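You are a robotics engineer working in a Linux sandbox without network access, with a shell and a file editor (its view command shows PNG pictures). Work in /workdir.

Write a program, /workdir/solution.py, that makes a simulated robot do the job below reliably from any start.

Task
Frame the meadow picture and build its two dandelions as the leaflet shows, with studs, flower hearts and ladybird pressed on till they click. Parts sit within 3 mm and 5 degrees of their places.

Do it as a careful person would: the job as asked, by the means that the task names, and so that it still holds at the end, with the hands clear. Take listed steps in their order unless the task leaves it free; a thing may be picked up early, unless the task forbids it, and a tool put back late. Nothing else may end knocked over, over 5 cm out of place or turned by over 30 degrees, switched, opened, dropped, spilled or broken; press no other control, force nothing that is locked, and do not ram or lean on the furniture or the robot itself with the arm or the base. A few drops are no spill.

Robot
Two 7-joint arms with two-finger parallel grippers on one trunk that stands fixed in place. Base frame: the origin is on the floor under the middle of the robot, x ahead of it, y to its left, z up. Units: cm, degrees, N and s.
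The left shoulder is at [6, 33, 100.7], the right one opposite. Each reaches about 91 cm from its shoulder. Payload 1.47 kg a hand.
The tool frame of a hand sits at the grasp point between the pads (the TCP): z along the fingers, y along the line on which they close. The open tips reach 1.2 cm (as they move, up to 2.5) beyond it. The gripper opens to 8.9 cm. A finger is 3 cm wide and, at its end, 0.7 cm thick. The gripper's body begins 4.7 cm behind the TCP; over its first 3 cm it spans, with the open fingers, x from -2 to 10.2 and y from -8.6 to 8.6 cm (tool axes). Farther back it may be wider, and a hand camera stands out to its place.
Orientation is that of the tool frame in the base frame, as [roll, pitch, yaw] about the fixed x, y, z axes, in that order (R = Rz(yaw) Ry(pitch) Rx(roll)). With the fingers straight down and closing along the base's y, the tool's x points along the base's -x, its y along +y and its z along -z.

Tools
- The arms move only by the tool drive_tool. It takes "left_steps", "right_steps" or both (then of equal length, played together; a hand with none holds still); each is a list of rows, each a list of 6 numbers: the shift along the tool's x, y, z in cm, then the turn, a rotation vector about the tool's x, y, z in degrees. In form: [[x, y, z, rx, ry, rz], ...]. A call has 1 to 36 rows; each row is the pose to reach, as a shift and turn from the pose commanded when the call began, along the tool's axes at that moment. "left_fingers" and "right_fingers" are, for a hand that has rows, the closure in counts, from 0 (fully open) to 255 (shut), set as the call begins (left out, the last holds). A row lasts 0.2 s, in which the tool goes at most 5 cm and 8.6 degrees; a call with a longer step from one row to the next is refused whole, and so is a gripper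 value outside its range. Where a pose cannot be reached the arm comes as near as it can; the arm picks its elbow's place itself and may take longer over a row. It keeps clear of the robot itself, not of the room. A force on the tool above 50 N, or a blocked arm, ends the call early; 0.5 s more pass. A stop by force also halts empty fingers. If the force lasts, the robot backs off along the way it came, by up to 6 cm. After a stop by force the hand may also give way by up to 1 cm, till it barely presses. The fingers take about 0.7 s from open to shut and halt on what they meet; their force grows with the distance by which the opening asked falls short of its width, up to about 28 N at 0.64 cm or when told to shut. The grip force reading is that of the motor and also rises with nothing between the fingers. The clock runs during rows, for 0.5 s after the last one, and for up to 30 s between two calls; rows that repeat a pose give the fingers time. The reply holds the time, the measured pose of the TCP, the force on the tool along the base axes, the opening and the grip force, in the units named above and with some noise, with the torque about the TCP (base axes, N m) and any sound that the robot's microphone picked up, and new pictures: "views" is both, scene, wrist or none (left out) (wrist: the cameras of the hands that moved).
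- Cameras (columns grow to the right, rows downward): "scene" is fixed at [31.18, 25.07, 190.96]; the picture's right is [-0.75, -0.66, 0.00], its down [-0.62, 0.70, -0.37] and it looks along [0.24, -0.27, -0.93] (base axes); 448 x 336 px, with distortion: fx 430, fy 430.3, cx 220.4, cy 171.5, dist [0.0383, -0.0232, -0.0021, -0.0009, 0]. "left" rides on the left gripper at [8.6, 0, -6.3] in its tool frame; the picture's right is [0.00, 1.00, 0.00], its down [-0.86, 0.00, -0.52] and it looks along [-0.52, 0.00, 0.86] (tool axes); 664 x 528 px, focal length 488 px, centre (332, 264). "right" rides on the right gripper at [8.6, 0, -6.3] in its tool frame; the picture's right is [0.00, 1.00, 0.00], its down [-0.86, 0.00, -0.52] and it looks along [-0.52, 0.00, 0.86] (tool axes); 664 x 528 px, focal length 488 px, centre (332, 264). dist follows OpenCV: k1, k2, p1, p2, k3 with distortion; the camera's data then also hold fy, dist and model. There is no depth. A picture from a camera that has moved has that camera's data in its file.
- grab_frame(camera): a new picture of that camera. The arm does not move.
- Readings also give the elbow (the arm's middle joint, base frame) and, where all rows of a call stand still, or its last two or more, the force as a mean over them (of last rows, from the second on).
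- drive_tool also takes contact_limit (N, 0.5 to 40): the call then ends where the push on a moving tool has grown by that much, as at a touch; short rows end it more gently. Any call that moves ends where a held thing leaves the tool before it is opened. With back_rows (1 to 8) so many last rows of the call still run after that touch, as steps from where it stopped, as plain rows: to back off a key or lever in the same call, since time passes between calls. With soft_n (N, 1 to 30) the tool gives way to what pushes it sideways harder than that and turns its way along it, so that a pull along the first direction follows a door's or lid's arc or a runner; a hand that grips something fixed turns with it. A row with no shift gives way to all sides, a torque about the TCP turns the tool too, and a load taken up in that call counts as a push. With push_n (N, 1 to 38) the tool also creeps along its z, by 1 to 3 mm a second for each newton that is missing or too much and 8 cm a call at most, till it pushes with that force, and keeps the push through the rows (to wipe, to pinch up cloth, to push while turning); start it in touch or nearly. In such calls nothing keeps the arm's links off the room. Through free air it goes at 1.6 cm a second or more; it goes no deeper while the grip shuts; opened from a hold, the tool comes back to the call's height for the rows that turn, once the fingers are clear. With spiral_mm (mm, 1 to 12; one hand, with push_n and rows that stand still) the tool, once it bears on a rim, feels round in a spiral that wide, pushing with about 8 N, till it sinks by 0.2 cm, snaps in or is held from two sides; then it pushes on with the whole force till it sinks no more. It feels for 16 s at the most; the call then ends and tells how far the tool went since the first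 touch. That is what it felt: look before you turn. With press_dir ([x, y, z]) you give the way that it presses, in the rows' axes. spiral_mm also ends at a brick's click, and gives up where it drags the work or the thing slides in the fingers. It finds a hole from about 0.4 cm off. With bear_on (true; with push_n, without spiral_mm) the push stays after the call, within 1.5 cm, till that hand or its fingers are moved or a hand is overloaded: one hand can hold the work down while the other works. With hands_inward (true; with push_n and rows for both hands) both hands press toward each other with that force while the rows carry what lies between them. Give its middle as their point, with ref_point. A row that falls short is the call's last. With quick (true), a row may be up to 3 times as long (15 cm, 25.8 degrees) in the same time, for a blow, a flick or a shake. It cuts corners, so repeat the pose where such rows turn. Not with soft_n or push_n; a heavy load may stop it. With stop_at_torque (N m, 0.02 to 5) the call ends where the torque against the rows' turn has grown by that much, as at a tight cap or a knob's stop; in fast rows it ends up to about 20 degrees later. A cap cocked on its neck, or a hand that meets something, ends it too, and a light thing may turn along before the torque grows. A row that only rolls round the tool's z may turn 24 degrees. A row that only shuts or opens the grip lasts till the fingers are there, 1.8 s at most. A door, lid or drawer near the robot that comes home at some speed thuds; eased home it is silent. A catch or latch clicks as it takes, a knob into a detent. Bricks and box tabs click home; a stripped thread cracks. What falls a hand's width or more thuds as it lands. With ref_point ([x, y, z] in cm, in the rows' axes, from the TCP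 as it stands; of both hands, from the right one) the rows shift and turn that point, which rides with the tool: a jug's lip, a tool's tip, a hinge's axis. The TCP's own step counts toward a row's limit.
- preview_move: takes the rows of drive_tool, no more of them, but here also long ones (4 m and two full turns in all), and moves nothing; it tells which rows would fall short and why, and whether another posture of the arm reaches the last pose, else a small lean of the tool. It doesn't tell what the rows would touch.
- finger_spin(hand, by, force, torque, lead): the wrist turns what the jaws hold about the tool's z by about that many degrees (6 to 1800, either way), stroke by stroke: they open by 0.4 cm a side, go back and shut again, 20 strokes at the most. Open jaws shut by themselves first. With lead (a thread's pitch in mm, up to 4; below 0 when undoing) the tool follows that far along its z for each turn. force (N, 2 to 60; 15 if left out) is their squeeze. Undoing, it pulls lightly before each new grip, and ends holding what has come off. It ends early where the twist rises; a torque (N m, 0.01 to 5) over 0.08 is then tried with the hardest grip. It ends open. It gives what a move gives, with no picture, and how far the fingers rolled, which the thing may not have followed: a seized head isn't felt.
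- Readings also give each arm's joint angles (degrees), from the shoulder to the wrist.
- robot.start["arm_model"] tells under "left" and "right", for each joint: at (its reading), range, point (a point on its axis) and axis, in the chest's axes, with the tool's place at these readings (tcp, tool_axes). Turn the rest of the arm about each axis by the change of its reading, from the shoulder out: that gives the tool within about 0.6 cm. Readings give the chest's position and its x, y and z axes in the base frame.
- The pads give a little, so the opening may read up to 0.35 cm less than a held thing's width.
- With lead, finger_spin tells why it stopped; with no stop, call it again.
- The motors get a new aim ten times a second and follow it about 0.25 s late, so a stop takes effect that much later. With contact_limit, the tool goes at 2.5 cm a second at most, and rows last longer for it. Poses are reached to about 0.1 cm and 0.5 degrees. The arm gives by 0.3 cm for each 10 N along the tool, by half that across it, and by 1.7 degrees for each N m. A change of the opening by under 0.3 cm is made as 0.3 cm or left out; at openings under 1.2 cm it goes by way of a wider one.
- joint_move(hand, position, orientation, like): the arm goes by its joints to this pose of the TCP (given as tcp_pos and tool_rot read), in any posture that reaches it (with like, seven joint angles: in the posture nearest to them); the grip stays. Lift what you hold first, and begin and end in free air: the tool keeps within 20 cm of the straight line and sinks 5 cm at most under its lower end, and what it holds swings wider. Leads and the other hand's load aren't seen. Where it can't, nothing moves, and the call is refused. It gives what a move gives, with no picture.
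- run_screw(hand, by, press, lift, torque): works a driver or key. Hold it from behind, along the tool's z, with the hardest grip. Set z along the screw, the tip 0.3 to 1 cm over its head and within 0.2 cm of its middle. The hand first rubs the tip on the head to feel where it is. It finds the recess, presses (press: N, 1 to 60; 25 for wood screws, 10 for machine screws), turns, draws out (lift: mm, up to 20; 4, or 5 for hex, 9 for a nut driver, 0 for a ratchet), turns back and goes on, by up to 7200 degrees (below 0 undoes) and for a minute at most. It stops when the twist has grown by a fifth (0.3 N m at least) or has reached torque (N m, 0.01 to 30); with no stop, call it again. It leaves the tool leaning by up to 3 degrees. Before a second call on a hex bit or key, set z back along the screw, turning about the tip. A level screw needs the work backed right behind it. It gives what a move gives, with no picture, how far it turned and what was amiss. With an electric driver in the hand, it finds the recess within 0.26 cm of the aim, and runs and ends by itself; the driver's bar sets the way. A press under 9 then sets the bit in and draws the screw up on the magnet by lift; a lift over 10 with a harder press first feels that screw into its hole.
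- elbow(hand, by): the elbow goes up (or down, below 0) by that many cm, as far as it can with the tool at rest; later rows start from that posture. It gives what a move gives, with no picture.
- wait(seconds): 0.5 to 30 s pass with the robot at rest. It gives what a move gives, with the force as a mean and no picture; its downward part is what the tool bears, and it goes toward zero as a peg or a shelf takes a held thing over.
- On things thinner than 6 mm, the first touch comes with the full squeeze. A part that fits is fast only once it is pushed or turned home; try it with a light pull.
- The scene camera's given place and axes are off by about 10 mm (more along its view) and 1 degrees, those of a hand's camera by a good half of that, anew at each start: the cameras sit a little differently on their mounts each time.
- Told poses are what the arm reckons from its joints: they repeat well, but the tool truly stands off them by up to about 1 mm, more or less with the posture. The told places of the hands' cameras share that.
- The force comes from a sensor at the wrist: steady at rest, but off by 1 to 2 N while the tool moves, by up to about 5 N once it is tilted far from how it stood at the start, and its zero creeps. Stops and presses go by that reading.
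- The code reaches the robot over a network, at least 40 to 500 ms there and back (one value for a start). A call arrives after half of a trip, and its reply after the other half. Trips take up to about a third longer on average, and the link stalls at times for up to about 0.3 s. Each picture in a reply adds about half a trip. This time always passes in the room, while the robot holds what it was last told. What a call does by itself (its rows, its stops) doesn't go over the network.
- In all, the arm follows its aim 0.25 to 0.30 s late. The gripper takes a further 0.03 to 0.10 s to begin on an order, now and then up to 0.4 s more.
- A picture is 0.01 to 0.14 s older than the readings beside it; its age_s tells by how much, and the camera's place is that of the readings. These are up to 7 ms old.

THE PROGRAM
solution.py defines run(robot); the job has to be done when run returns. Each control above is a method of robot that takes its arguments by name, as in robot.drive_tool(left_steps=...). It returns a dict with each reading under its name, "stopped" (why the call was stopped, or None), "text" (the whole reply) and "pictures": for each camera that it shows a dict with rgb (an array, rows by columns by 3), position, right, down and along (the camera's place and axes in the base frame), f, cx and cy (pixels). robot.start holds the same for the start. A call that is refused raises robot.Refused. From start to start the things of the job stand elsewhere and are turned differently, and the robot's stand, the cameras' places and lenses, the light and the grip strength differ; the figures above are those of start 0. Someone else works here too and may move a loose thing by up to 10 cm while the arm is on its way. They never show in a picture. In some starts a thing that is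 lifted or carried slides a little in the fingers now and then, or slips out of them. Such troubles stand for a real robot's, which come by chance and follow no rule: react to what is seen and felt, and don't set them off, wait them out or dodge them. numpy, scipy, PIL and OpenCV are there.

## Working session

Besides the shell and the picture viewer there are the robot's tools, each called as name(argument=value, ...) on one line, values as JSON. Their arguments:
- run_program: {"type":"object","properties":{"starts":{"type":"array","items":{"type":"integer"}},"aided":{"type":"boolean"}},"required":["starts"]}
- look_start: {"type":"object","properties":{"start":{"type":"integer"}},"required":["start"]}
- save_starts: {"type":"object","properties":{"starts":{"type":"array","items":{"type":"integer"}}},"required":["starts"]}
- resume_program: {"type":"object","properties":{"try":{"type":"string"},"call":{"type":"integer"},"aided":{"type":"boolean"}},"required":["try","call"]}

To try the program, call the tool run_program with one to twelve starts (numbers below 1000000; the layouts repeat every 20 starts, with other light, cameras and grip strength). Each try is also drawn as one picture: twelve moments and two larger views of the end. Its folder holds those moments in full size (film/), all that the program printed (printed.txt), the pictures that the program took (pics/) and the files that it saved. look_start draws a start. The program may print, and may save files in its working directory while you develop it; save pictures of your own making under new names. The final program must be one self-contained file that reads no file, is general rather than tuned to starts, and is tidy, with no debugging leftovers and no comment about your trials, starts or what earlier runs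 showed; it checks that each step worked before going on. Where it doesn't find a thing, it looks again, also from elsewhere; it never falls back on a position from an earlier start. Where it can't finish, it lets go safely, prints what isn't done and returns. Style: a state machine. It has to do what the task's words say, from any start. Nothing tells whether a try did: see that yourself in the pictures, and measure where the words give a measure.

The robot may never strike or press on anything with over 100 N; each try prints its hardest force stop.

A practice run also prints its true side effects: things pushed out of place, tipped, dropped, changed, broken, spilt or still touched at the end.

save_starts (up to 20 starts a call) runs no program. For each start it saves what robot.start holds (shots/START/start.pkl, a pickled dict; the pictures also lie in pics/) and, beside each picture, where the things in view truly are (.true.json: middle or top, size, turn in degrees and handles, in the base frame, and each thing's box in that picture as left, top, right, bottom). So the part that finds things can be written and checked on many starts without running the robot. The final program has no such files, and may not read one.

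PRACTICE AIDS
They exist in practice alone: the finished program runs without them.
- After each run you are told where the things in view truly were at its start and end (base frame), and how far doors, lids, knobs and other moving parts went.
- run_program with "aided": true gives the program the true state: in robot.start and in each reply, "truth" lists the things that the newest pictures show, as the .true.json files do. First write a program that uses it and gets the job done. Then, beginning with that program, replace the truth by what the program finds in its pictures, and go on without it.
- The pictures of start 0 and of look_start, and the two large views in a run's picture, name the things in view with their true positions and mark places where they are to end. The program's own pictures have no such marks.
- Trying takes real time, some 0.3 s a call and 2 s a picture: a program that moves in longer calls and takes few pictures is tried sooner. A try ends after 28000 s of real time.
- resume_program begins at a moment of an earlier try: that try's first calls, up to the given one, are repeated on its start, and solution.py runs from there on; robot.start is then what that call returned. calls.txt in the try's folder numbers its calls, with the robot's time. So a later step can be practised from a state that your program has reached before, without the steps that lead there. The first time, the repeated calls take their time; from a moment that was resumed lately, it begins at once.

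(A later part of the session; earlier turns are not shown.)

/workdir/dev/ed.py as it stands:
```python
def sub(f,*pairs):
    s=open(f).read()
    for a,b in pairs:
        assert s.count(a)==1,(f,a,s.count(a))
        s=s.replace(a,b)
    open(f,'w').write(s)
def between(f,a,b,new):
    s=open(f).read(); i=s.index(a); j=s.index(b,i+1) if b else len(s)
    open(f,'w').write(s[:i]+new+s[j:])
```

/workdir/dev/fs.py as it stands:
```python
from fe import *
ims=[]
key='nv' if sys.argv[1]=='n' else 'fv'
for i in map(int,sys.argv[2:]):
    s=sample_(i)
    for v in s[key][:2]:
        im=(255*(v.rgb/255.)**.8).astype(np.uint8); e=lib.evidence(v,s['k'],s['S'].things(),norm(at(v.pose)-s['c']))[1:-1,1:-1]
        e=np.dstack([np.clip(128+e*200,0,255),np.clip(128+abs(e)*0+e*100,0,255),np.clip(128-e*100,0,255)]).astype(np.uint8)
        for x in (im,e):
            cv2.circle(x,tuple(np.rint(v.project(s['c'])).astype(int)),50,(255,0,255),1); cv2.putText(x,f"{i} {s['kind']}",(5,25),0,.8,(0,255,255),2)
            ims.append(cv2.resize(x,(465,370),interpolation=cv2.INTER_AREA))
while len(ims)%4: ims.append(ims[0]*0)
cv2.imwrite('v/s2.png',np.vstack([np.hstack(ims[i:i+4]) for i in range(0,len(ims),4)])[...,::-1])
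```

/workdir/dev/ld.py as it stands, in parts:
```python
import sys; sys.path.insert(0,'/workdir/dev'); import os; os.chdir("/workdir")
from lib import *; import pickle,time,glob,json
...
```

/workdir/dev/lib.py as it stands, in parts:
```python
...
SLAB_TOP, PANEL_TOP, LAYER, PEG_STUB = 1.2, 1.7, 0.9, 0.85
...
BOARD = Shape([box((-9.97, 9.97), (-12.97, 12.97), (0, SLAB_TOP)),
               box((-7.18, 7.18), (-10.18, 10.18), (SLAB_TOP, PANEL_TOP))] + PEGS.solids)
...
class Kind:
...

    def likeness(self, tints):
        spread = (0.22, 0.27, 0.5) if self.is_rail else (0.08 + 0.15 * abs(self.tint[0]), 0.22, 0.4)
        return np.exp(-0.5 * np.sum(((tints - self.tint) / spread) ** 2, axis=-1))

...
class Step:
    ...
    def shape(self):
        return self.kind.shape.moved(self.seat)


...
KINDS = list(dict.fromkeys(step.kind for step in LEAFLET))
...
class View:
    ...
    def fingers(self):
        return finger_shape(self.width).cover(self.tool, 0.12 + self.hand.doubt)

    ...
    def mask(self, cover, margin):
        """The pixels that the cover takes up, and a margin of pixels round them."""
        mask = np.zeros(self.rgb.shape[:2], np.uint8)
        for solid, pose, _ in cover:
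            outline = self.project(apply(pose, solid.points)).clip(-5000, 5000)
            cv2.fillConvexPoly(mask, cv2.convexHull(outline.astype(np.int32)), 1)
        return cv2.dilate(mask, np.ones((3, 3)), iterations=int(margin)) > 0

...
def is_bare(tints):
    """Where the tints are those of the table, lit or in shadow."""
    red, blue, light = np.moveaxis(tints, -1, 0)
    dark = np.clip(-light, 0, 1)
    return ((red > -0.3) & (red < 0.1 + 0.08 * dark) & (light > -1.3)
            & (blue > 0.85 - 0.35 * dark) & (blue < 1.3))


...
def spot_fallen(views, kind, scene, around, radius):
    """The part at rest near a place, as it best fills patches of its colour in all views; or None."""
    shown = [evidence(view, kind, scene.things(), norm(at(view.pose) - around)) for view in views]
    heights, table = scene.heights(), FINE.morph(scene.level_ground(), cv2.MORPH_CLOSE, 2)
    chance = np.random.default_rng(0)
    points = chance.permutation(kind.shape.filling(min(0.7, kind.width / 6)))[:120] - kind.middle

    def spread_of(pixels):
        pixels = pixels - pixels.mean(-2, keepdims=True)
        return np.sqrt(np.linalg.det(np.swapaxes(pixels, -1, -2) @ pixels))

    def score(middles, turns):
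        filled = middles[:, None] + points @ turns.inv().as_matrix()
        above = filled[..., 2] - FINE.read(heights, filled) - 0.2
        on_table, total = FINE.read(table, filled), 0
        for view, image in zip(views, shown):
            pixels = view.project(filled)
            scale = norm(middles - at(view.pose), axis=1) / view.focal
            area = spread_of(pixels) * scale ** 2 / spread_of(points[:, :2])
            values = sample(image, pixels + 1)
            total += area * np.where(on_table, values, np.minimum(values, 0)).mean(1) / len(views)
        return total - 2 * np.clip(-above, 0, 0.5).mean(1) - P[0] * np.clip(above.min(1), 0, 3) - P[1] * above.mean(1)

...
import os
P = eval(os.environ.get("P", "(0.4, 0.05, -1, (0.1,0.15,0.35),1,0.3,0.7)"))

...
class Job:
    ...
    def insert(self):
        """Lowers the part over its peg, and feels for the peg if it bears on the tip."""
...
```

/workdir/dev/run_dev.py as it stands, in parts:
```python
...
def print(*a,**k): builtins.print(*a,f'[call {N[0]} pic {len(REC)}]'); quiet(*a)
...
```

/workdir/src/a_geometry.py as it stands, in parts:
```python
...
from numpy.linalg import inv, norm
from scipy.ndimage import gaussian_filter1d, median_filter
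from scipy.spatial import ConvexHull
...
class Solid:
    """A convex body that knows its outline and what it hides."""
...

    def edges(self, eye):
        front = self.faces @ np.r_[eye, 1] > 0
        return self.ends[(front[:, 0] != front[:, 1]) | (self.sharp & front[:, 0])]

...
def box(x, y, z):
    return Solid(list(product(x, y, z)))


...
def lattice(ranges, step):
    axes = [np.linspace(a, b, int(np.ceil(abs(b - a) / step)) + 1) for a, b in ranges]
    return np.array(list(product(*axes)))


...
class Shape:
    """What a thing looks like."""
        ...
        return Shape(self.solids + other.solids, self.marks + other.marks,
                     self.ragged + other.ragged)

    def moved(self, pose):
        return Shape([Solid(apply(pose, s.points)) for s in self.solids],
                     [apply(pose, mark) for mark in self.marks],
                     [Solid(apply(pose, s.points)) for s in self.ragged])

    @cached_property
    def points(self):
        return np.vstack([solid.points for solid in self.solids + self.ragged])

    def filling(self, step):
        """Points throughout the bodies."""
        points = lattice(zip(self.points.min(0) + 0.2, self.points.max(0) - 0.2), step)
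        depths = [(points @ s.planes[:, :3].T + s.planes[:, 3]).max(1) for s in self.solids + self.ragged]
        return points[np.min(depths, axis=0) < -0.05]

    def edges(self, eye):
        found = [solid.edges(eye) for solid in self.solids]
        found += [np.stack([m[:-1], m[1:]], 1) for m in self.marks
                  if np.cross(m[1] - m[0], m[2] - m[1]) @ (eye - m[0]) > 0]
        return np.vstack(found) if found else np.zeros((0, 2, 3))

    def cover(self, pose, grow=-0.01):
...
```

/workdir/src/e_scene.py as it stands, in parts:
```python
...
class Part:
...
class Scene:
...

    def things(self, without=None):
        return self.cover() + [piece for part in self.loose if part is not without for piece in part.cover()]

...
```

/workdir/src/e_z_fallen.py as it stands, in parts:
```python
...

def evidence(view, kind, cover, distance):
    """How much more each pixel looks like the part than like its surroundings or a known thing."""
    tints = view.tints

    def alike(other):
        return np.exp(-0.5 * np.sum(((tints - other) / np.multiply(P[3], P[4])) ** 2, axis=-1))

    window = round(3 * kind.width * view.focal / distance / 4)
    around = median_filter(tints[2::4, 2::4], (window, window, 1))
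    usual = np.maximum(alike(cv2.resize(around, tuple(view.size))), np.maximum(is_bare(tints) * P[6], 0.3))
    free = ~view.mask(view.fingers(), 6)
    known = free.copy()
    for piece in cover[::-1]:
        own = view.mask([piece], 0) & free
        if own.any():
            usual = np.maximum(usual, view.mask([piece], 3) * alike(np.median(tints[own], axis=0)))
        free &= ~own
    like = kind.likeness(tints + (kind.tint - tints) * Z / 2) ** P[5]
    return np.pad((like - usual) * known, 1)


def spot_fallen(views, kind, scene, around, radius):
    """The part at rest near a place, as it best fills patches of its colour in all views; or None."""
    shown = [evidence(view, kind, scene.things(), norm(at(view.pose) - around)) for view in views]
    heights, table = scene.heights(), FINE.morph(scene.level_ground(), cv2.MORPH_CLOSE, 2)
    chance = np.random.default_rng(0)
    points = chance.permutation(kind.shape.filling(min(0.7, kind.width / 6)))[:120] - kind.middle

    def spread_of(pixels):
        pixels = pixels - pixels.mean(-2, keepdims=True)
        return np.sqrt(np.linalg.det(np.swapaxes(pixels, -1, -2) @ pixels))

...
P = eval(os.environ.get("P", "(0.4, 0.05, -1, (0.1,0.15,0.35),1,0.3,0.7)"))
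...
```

View /workdir/v/s2.png

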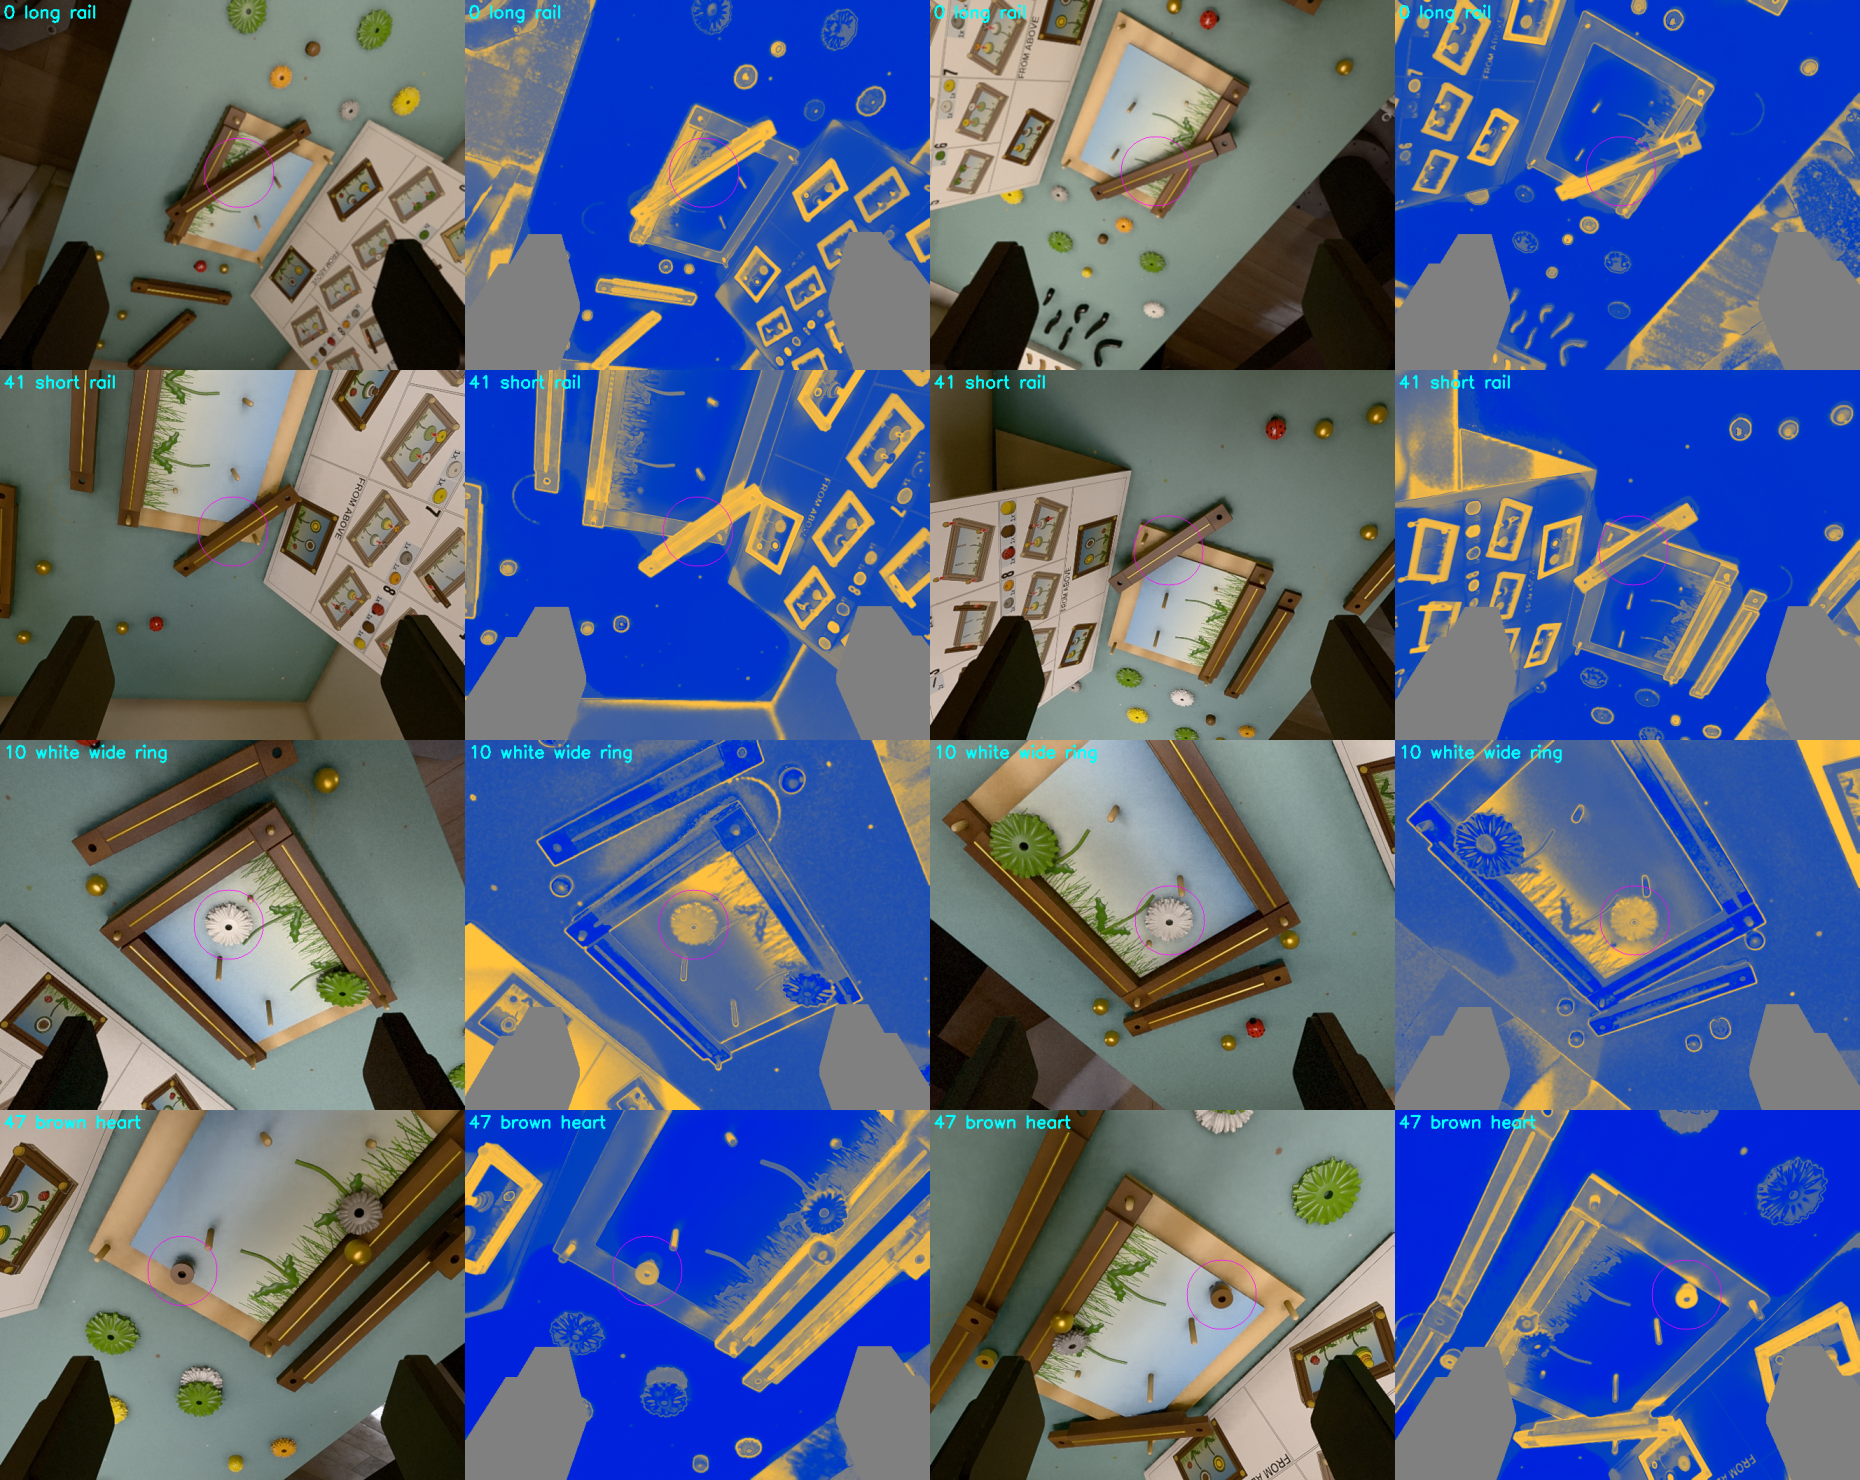

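```bash
cd /workdir && cat > /tmp/e1.py <<'E'
import sys; sys.path.insert(0,'/workdir/dev')
from ed import *
f='/workdir/src/e_z_fallen.py'
between(f,'def evidence(','def spot_fallen','''BOARD_PATCHES = Shape([box((x, x + 1.6), (-10.2, 10.2), (PANEL_TOP - 0.1, PANEL_TOP))
                       for x in np.linspace(-7.2, 5.6, 9)] + BOARD.solids)


def evidence(view, kind, scene, distance):
    """How much more each pixel looks like the part than like its surroundings or a known thing."""
    tints, free = view.tints, ~view.mask(view.fingers(), 6)
    known = free.copy()

    def like_kind(other):
        return other.likeness(tints + (other.tint - tints) * Z / 2) ** P[5]

    def like_tint(other):
        return np.exp(-0.5 * np.sum(((tints - other) / np.multiply(P[3], P[4])) ** 2, axis=-1))

    window = min(round(3 * kind.width * view.focal / distance) | 1, 255)
    around = cv2.medianBlur(np.uint8((tints * 40 + 128).clip(0, 255)), window) / 40 - 3.2
    usual = np.maximum(like_tint(around), np.where(is_bare(tints), P[6], 0.3))
    for other in KINDS:
        cover = [piece for part in scene.parts() if part.kind is other for piece in part.cover()]
        usual = np.maximum(usual, view.mask(cover, 3) * like_kind(other))
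        free &= ~view.mask(cover, 0)
    for piece in BOARD_PATCHES.cover(scene.board):
        own = view.mask([piece], 0) & free
        if own.any():
            usual = np.maximum(usual, view.mask([piece], 8) * like_tint(np.median(tints[own], axis=0)))
        free &= ~own
    return np.pad((like_kind(kind) - usual) * known, 1)


''')
sub(f,('evidence(view, kind, scene.things(), norm','evidence(view, kind, scene, norm'))
sub('/workdir/src/a_geometry.py',('import gaussian_filter1d, median_filter','import gaussian_filter1d'))
sub('/workdir/dev/fs.py',("s['k'],s['S'].things(),","s['k'],s['S'],"))
sub('/workdir/src/e_scene.py',('''    def things(self, without=None):
''','''    def parts(self):
        return self.loose + [Part(step.kind, self.board @ step.seat) for step in self.mounted]

    def things(self, without=None):
'''))
E
python3 /tmp/e1.py; dev/mk.sh; export OMP_NUM_THREADS=1 OPENBLAS_NUM_THREADS=1; time python3 dev/fe.py fa | cut -c1-130
```

```text
 0 11:30      long rail         z3.4 t  9 | far ok   2.0 dz -0.4 tilt   7 y  2 | 2s fallen 0.35 [63.54, -2.59, 77.05] 6.64
 1 11:37      short rail        z1.7 t 11 | far ok   2.6 dz -0.5 tilt  22 y -4 | 2s fallen 0.37 [59.12, -25.18, 75.24] 22.27
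 2 11:44      stud              z2.4 t  0 | far ok   0.1 dz  0.0 tilt   1 y  0 | 2s fallen 0.43 [68.71, -10.83, 76.45] 0.63
 3 11:51      brown heart       z1.9 t  0 | far ok   0.1 dz  0.1 tilt   3 y  0 | 2s fallen 0.45 [60.35, 3.68, 76.01] 2.52
 4 11:58      grey small ring   z1.6 t  0 | far ok   0.2 dz  0.1 tilt   1 y  0 | 1s fallen 0.41 [62.92, 4.16, 75.7] 0.72
 5 11:69      white wide ring   z3.4 t  0 | far ok   0.1 dz  0.1 tilt   1 y  0 | 1s fallen 0.47 [58.79, -2.55, 77.5] 0.61
 6 11:76      calyx             z4.6 t  5 | far BAD  3.0 dz  0.5 tilt 165 y  0 | 2s fallen 0.26 [63.1, -4.23, 79.07] 164.85
 7 11:83      stud              z2.4 t  0 | far ok   0.1 dz  0.0 tilt   1 y  0 | 2s fallen 0.42 [64.23, -7.84, 76.44] 0.64
 8 13:40      short rail        z0.9 t  0 | far ok   0.0 dz  0.0 tilt   1 y  0 | 2s fallen 0.53 [57.35, -16.08, 74.92] 1.05
 9 13:47      calyx             z2.9 t 17 | far ok   0.1 dz  0.0 tilt  20 y  0 | 2s fallen 0.41 [55.14, 8.76, 76.92] 19.79
10 13:54      white wide ring   z2.1 t  0 | far ok   0.0 dz  0.1 tilt   1 y  0 | 1s fallen 0.31 [60.61, -4.46, 76.2] 1.06
11 13:61      stud              z3.3 t  0 | far ok   0.1 dz -0.0 tilt   2 y  0 | 2s fallen 0.48 [62.49, -4.69, 77.26] 2.29
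12 13:68      orange small ring z2.1 t  0 | far ok   0.0 dz  0.1 tilt   1 y  0 | 1s fallen 0.53 [60.35, 3.51, 76.2] 1.25
13 13:75      grey small ring   z1.7 t 90 | far ok   0.0 dz  0.0 tilt  92 y  0 | 1s fallen 0.12 [50.64, 17.98, 75.73] 91.96
14 13:82      stud              z2.4 t  0 | far ok   0.0 dz  0.0 tilt   1 y  0 | 2s fallen 0.47 [57.17, -0.22, 76.42] 0.94
15 13:96      calyx             z3.4 t  7 | far ok   0.1 dz -0.1 tilt   8 y  0 | 1s fallen 0.43 [58.76, -8.08, 77.34] 7.81
16 14:33      short rail        z3.9 t  0 | far ok   2.4 dz  0.0 tilt 178 y -3 | 2s fallen 0.26 [51.11, -4.18, 77.91] 177.87
17 14:40      short rail        z4.0 t 14 | far ok   3.4 dz -1.1 tilt  20 y  0 | 2s fallen 0.27 [63.79, -7.66, 76.93] 19.62
18 14:48      calyx             z0.4 t  0 | far ok   0.1 dz  0.1 tilt   2 y  0 | 1s fallen 0.46 [64.65, 20.27, 74.52] 1.71
19 14:55      white wide ring   z2.7 t 15 | far ok   0.7 dz -0.2 tilt  10 y  0 | 1s fallen 0.35 [56.69, -6.72, 76.51] 9.57
20 14:62      stud              z0.7 t  0 | far ok   0.1 dz  0.0 tilt   1 y  0 | 2s fallen 0.45 [44.25, 0.41, 74.72] 1.07
21 14:69      grey small ring   z1.0 t158 | far ok   0.1 dz -0.4 tilt 170 y  0 | 1s fallen 0.53 [58.47, -13.2, 74.62] 170.48
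22 14:76      stud              z5.7 t 14 | far ok   0.0 dz -0.1 tilt   1 y  0 | 2s fallen 0.2 [61.51, -5.31, 79.61] 0.58
23 14:83      yellow heart      z2.5 t180 | far ok   0.0 dz  0.1 tilt 160 y  0 | 2s fallen 0.52 [66.39, 7.17, 76.64] 159.89
24 14:90      yellow wide ring  z2.1 t  0 | far ok   0.2 dz  0.1 tilt   1 y  0 | 1s fallen 0.53 [65.0, 10.25, 76.2] 1.11
25 15:43      short rail        z3.5 t 93 | far ok   0.3 dz -0.6 tilt  21 y  3 | 2s fallen 0.28 [60.4, 10.26, 76.89] 21.39
26 15:50      stud              z2.4 t  0 | far ok   0.0 dz  0.0 tilt   2 y  0 | 2s fallen 0.49 [53.32, 5.69, 76.43] 1.78
27 15:57      stud              z0.9 t 90 | far ok   0.1 dz  0.2 tilt  63 y  0 | 2s fallen 0.36 [58.01, -12.48, 75.14] 63.12
28 15:64      stud              z0.7 t180 | far ok   0.2 dz  0.3 tilt  27 y  0 | 2s fallen 0.29 [55.38, -13.21, 75.04] 26.55
29 15:71      calyx             z2.1 t  0 | far ok   0.1 dz  0.1 tilt   1 y  0 | 2s fallen 0.47 [62.24, -5.95, 76.18] 0.75
30 15:78      grey small ring   z0.4 t180 | far ok   0.1 dz  0.1 tilt 176 y  0 | 1s fallen 0.5 [56.38, 17.41, 74.52] 175.74
31 15:85      orange small ring z1.9 t 10 | far ok   0.1 dz  0.1 tilt   8 y  0 | 1s fallen 0.52 [63.04, 13.16, 75.96] 7.82
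32 15:92      stud              z2.4 t  0 | far ok   0.0 dz  0.0 tilt   1 y  0 | 2s fallen 0.51 [53.48, 0.73, 76.42] 1.19
33 15:100     white wide ring   z3.1 t 24 | far ok   0.1 dz  0.1 tilt  18 y  0 | 1s fallen 0.46 [65.85, -0.39, 77.17] 17.57
34 18:75      yellow wide ring  z0.4 t180 | far ok   0.2 dz  0.2 tilt   1 y  0 | 1s fallen 0.59 [64.76, 11.2, 74.55] 0.96
35 18:82      white wide ring   z0.4 t  0 | far ok   0.1 dz  0.1 tilt   0 y  0 | 1s fallen 0.59 [49.53, 10.88, 74.53] 0.46
36 18:89      yellow heart      z0.7 t  0 | far ok   0.1 dz  0.2 tilt  16 y  0 | 2s fallen 0.9 [69.9, 17.88, 74.91] 16.08
37 18:96      grey small ring   z3.0 t  0 | far ok   0.2 dz  0.1 tilt   1 y  0 | 1s fallen 0.48 [59.46, 0.41, 77.15] 1.34
38 18:104     orange small ring z3.0 t  0 | far ok   0.1 dz  0.2 tilt   3 y  0 | 1s fallen 0.52 [57.97, -3.54, 77.17] 2.98
39 18:111     brown heart       z3.7 t  0 | far ok   0.0 dz  0.3 tilt  22 y  0 | 2s fallen 0.06 [63.33, -5.7, 78.04] 22.47
40 7:28       long rail         z0.9 t  0 | far ok   0.1 dz  0.0 tilt   3 y  1 | 2s fallen 0.52 [46.95, -0.16, 74.94] 3.3
41 7:35       short rail        z2.4 t 10 | far ok   2.7 dz -0.6 tilt   7 y -1 | 2s fallen 0.28 [65.81, -17.12, 75.82] 7.14
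42 7:42       short rail        z1.9 t  8 | far ok   2.7 dz -0.7 tilt  11 y  2 | 2s fallen 0.36 [46.12, -19.31, 75.19] 11.18
43 7:49       calyx             z1.3 t  0 | far ok   0.2 dz  0.0 tilt   0 y  0 | 1s fallen 0.46 [53.91, 19.61, 75.34] 0.22
44 7:56       stud              z3.7 t  0 | far ok   0.1 dz  0.0 tilt   1 y  0 | 2s fallen 0.19 [53.67, -4.28, 77.73] 0.74
45 7:63       grey small ring   z2.8 t 28 | far ok   0.5 dz -0.7 tilt   0 y  0 | 1s fallen 0.34 [56.01, -6.37, 76.14] 0.36
46 7:70       stud              z0.7 t180 | far ok   0.1 dz  0.2 tilt 164 y  0 | 2s fallen 0.48 [49.42, -15.19, 74.86] 164.2
47 7:77       brown heart       z2.5 t180 | far ok   0.1 dz  0.4 tilt  41 y  0 | 2s fallen 0.38 [64.01, 5.83, 76.9] 40.75
48 7:84       yellow heart      z0.7 t  0 | far ok   0.1 dz  0.0 tilt   2 y  0 | 2s fallen 0.61 [48.78, 20.62, 74.74] 1.87
49 8:38       short rail        z4.3 t 90 | far ok   0.7 dz -1.6 tilt   2 y  0 | 2s fallen 0.28 [61.49, 9.64, 76.71] 2.4
50 8:45       orange small ring z2.1 t  0 | far ok   0.1 dz  0.2 tilt   4 y  0 | 1s fallen 0.53 [62.96, 1.81, 76.31] 3.5
51 8:60       white wide ring   z6.0 t  0 | far ok   0.3 dz -0.3 tilt 176 y  0 | 1s fallen 0.36 [62.48, 9.95, 79.74] 175.6
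52 8:67       grey small ring   z3.9 t 19 | far BAD 11.2 dz -2.3 tilt  49 y  0 | 1s fallen 0.25 [75.6, 21.77, 75.57] 48.63
53 8:74       stud              z0.7 t180 | far ok   0.0 dz  0.3 tilt  31 y  0 | 2s fallen 0.44 [47.26, -16.61, 75.03] 31.19
54 8:81       brown heart       z1.9 t  0 | far ok   0.3 dz  0.2 tilt  19 y  0 | 2s fallen 0.46 [56.42, 14.25, 76.15] 19.28
55 8:89       yellow wide ring  z0.4 t  0 | far ok   0.1 dz  0.1 tilt   1 y  0 | 1s fallen 0.58 [60.31, 17.4, 74.55] 0.6
56 8:96       calyx             z1.5 t 23 | far ok   0.3 dz -0.4 tilt  14 y  0 | 1s fallen 0.42 [68.27, 17.2, 75.08] 13.52
57 033_0:46   short rail        z0.9 t  0 | far ok   0.1 dz  0.0 tilt   1 y -0 | 1s fallen 0.52 [75.75, -31.16, 74.93] 1.13
58 033_12:27  long rail         z0.9 t  0 | far ok   0.3 dz  0.0 tilt   0 y  1 | 2s fallen 0.52 [47.13, -17.14, 74.93] 0.24
59 033_16:56  stud              z0.7 t  0 | far ok   0.1 dz  0.0 tilt   1 y  0 | 2s fallen 0.53 [45.11, -13.26, 74.75] 0.5
60 029_15:3   short rail        z1.3 t 90 | far ok   0.5 dz -0.2 tilt  16 y  0 | 2s fallen 0.51 [44.24, -23.5, 75.07] 16.33
61 029_15:10  long rail         z1.3 t 90 | far ok   0.1 dz  0.0 tilt  29 y -0 | 1s fallen 0.43 [43.85, 51.07, 75.33] 28.7
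62 029_15:18  brown heart       z1.0 t 90 | far ok   0.1 dz  0.0 tilt  95 y  0 | 2s fallen 0.37 [46.39, 20.65, 75.03] 95.07
63 029_15:25  stud              z0.7 t180 | far ok   0.1 dz  0.2 tilt  18 y  0 | 2s fallen 0.57 [66.1, -23.66, 74.94] 18.1
64 029_15:32  orange small ring z0.4 t  0 | far ok   0.1 dz  0.2 tilt   5 y  0 | 1s fallen 0.57 [56.46, 23.2, 74.59] 4.66
65 027_14:0   stud              z0.7 t180 | far ok   0.0 dz  0.3 tilt  23 y  0 | 2s fallen 0.21 [40.24, -8.9, 74.97] 23.39
66 027_14:5   yellow wide ring  z2.4 t 90 | far ok   0.2 dz -0.4 tilt  90 y  0 | 1s fallen -0.07 [70.23, 25.57, 75.96] 89.53
67 027_14:10  white wide ring   z0.4 t  0 | far ok   0.2 dz  0.1 tilt   1 y  0 | 1s fallen 0.1 [43.28, 38.79, 74.49] 0.57
68 027_14:15  orange small ring z0.4 t  0 | far ok   0.0 dz  0.1 tilt   1 y  0 | 1s fallen 0.52 [74.02, 38.31, 74.49] 1.14
69 027_14:20  grey small ring   z0.4 t  0 | far ok   0.0 dz  0.2 tilt   5 y  0 | 1s fallen 0.61 [70.17, 43.8, 74.6] 5.15
70 027_14:25  yellow heart      z0.7 t180 | far ok   0.1 dz  0.2 tilt 165 y  0 | 2s fallen 0.45 [59.95, 19.01, 74.85] 165.41
71 034_1:43   short rail        z3.6 t  5 | far ok   0.5 dz -0.8 tilt  17 y  0 | 2s fallen 0.36 [58.63, -9.59, 76.81] 16.9
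72 034_3:41   short rail        z0.9 t  0 | far ok   0.1 dz -0.0 tilt   0 y -0 | 2s fallen 0.48 [79.1, -31.96, 74.86] 0.39
73 034_4:44   long rail         z0.9 t180 | far ok   2.0 dz  0.0 tilt 177 y -0 | 2s fallen 0.3 [66.44, -21.42, 74.93] 176.79
74 034_2:146  brown heart       z0.7 t  0 | far ok   0.0 dz  0.1 tilt   2 y  0 | 2s fallen 0.53 [65.92, 23.01, 74.77] 1.56
75 035_9:65   stud              z0.7 t180 | far ok   0.3 dz  0.1 tilt  21 y  0 | 1s fallen 0.33 [40.45, -38.66, 74.84] 20.66
76 035_9:95   stud              z0.9 t 86 | far ok   0.1 dz -0.1 tilt  15 y  0 | 1s fallen 0.52 [40.14, -42.82, 74.84] 15.29
75 of 77 bad: 6 52
real	1m3.651s
user	2m0.008s
sys	0m3.843s
```

```bash
cd /workdir && cat > /tmp/e1.py <<'E'
import sys; sys.path.insert(0,'/workdir/dev')
from ed import *
f='/workdir/src/e_z_fallen.py'
sub(f,('''    points = chance.permutation(kind.shape.filling(min(0.7, kind.width / 6)))[:120] - kind.middle
''','''    points = kind.filling - kind.middle
'''),
('''total - 2 * np.clip(-above, 0, 0.5).mean(1) - P[0] * np.clip(above.min(1), 0, 3) - P[1] * above.mean(1)''',
 '''total - 2 * np.clip(-above, 0, 0.5).mean(1) - P[0] * np.clip(above.min(1), 0, 3) - P[1] * above.mean(1) - P[7] * np.clip(-np.sort(above)[:, 2], 0, 1)'''),
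('0.3,0.7)"','0.3,0.7,0.2)"'))
sub('/workdir/src/b_kit.py',('''    def likeness(''','''    @cached_property
    def filling(self):
        """Points throughout the part; for a rail, throughout the box round it."""
        corners = self.shape.points
        points = lattice(zip(corners.min(0) + 0.2, corners.max(0) - 0.2), 1.1 if self.is_rail else self.width / 7)
        planes = Solid(corners).planes
        return points[(points @ planes[:, :3].T + planes[:, 3]).max(1) < -0.05]

    def likeness('''))
between('/workdir/src/a_geometry.py','    def filling(','    def edges(self, eye):\n        found','')
E
python3 /tmp/e1.py; dev/mk.sh; export OMP_NUM_THREADS=1 OPENBLAS_NUM_THREADS=1; python3 -c "
import sys; sys.path.insert(0,'dev')
from lib import *
for k in KINDS: print(k.name,len(k.filling),np.unique(k.filling[:,2].round(2)))"; time python3 dev/fe.py naO | cut -c1-170
```

```text
long rail 213 [0.2 0.9 1.6]
short rail 159 [0.2 0.9 1.6]
stud 169 [0.2  0.45 0.7  0.95 1.21]
calyx 60 [0.2 0.7]
yellow wide ring 60 [0.2 0.7]
white wide ring 60 [0.2 0.7]
orange small ring 128 [0.2  0.45 0.7 ]
grey small ring 128 [0.2  0.45 0.7 ]
yellow heart 169 [0.2  0.47 0.74 1.01 1.28]
brown heart 169 [0.2  0.47 0.74 1.01 1.28]
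ladybird 200 [0.2  0.46 0.72 0.98 1.24 1.5 ]
 4 11:58      grey small ring   z1.6 t  0 | near ok   0.1 dz  0.1 tilt   2 y  0 | 3s fallen 0.39 [63.01, 4.33, 75.71] 1.65 ; ribs [7.02, 4.99, 6.6]
 5 11:69      white wide ring   z3.4 t  0 | near ok   0.1 dz  0.2 tilt   3 y  0 | 2s fallen 0.42 [58.81, -2.49, 77.61] 3.48 ; ribs [2.29, 2.36, 2.83]
 6 11:76      calyx             z4.6 t  5 | near ok   0.2 dz -0.1 tilt  12 y  0 | 2s fallen 0.37 [65.82, -3.33, 78.48] 11.77 ; ribs [4.7, 11.37, 6.14]
 9 13:47      calyx             z2.9 t 17 | near ok   0.1 dz  0.0 tilt  17 y  0 | 2s fallen 0.38 [55.14, 8.83, 76.94] 17.28 ; ribs [3.87, 9.43, 4.19]
10 13:54      white wide ring   z2.1 t  0 | near ok   0.1 dz  0.1 tilt   1 y  0 | 2s fallen 0.28 [60.55, -4.46, 76.2] 1.06 ; ribs [2.12, 2.49, 2.51]
12 13:68      orange small ring z2.1 t  0 | near ok   0.1 dz  0.1 tilt   0 y  0 | 2s fallen 0.49 [60.35, 3.47, 76.17] 0.1 ; ribs [3.31, 2.42, 1.99]
13 13:75      grey small ring   z1.7 t 90 | near ok   0.1 dz  0.1 tilt  87 y  0 | 2s fallen 0.08 [50.67, 17.95, 75.78] 87.48 ; ribs [1.22]
15 13:96      calyx             z3.4 t  7 | near ok   0.2 dz -0.0 tilt   7 y  0 | 2s fallen 0.37 [58.75, -8.01, 77.39] 6.62 ; ribs [6.28, 5.2, 5.98]
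18 14:48      calyx             z0.4 t  0 | near ok   0.0 dz  0.1 tilt   0 y  0 | 2s fallen 0.49 [64.69, 20.24, 74.48] 0.49 ; ribs [9.03, 7.43, 7.63]
19 14:55      white wide ring   z2.7 t 15 | near BAD  0.4 dz -0.5 tilt   2 y  0 | 2s fallen 0.23 [57.21, -6.44, 76.23] 2.12 ; ribs [3.18, 2.29, 1.88]
21 14:69      grey small ring   z1.0 t158 | near ok   0.1 dz -0.2 tilt 165 y  0 | 2s fallen 0.38 [58.42, -13.21, 74.84] 15.28 ; ribs [0.34, 0.59, 0.39]
24 14:90      yellow wide ring  z2.1 t  0 | near ok   0.2 dz  0.1 tilt   1 y  0 | 2s fallen 0.55 [65.01, 10.17, 76.18] 0.86 ; ribs [3.24, 2.56, 2.85]
29 15:71      calyx             z2.1 t  0 | near ok   0.0 dz  0.2 tilt   3 y  0 | 2s fallen 0.51 [62.12, -5.93, 76.28] 3.02 ; ribs [4.43, 6.27, 6.6]
30 15:78      grey small ring   z0.4 t180 | near ok   0.1 dz  0.3 tilt 170 y  0 | 2s fallen 0.44 [56.37, 17.33, 74.71] 9.85 ; ribs [0.16, 0.21, 0.13]
31 15:85      orange small ring z1.9 t 10 | near ok   0.1 dz  0.0 tilt  10 y  0 | 3s fallen 0.49 [62.98, 13.08, 75.93] 10.25 ; ribs [5.37, 2.71, 2.13]
33 15:100     white wide ring   z3.1 t 24 | near ok   0.0 dz  0.1 tilt  16 y  0 | 2s fallen 0.32 [65.84, -0.3, 77.21] 15.51 ; ribs [2.13, 2.01, 3.8]
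34 18:75      yellow wide ring  z0.4 t180 | near ok   0.1 dz  0.2 tilt 178 y  0 | 2s fallen 0.56 [64.7, 11.16, 74.61] 2.49 ; ribs [0.29, 0.32, 0.31]
35 18:82      white wide ring   z0.4 t  0 | near ok   0.2 dz  0.1 tilt   0 y  0 | 2s fallen 0.54 [49.62, 10.95, 74.54] 0.63 ; ribs [2.73, 2.55, 2.61]
37 18:96      grey small ring   z3.0 t  0 | near ok   0.2 dz  0.1 tilt   1 y  0 | 2s fallen 0.23 [59.5, 0.48, 77.13] 1.49 ; ribs [4.03, 5.02, 4.77]
38 18:104     orange small ring z3.0 t  0 | near ok   0.1 dz  0.1 tilt   0 y  0 | 2s fallen 0.51 [58.03, -3.58, 77.12] 0.25 ; ribs [1.61, 2.69, 2.76]
43 7:49       calyx             z1.3 t  0 | near ok   0.2 dz  0.1 tilt   4 y  0 | 2s fallen 0.48 [53.91, 19.57, 75.45] 3.62 ; ribs [7.34, 4.73, 6.96]
45 7:63       grey small ring   z2.8 t 28 | near BAD  0.8 dz -0.6 tilt   3 y  0 | 3s fallen 0.26 [56.19, -6.14, 76.21] 2.81 ; ribs [2.15, 5.39, 4.35]
50 8:45       orange small ring z2.1 t  0 | near ok   0.1 dz  0.1 tilt   1 y  0 | 3s fallen 0.51 [62.99, 1.79, 76.24] 0.51 ; ribs [1.73, 2.66, 3.2]
51 8:60       white wide ring   z6.0 t  0 | near ok   0.2 dz -0.1 tilt   9 y  0 | 2s fallen 0.36 [62.39, 9.86, 79.93] 8.85 ; ribs [2.52, 3.0, 2.7]
52 8:67       grey small ring   z3.9 t 19 | near BAD  0.6 dz -0.1 tilt  75 y  0 | 2s fallen -0.02 [70.34, 12.48, 77.85] 74.71 ; ribs [3.1, 3.56]
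55 8:89       yellow wide ring  z0.4 t  0 | near ok   0.1 dz  0.1 tilt   0 y  0 | 2s fallen 0.57 [60.38, 17.38, 74.54] 0.31 ; ribs [2.85, 2.7, 2.56]
56 8:96       calyx             z1.5 t 23 | near BAD  0.1 dz -0.4 tilt  14 y  0 | 2s fallen 0.42 [68.13, 17.01, 75.14] 13.91 ; ribs [9.27, 5.54, 4.14]
64 029_15:32  orange small ring z0.4 t  0 | near ok   0.1 dz  0.1 tilt   0 y  0 | 2s fallen 0.51 [56.44, 23.22, 74.51] 1.24 ; ribs [2.59, 2.05, 3.45]
66 027_14:5   yellow wide ring  z2.4 t 90 | near ok   0.2 dz -0.2 tilt  90 y  0 | 2s fallen -0.07 [70.24, 25.59, 76.17] 89.85 ; ribs [0.42]
67 027_14:10  white wide ring   z0.4 t  0 | near ok   0.1 dz  0.1 tilt   0 y  0 | 1s fallen 0.09 [43.26, 38.48, 74.51] 1.54 ; ribs [1.99, 1.84, 1.93]
68 027_14:15  orange small ring z0.4 t  0 | near ok   0.0 dz  0.1 tilt   0 y  0 | 2s fallen 0.56 [74.0, 38.32, 74.49] 0.82 ; ribs [3.63, 4.53, 3.9]
69 027_14:20  grey small ring   z0.4 t  0 | near ok   0.0 dz  0.1 tilt   0 y  0 | 2s fallen 0.56 [70.19, 43.85, 74.49] 0.97 ; ribs [4.07, 4.65, 4.13]
28 of 32 bad: 19 45 52 56
real	0m34.685s
user	1m5.605s
sys	0m2.187s
```

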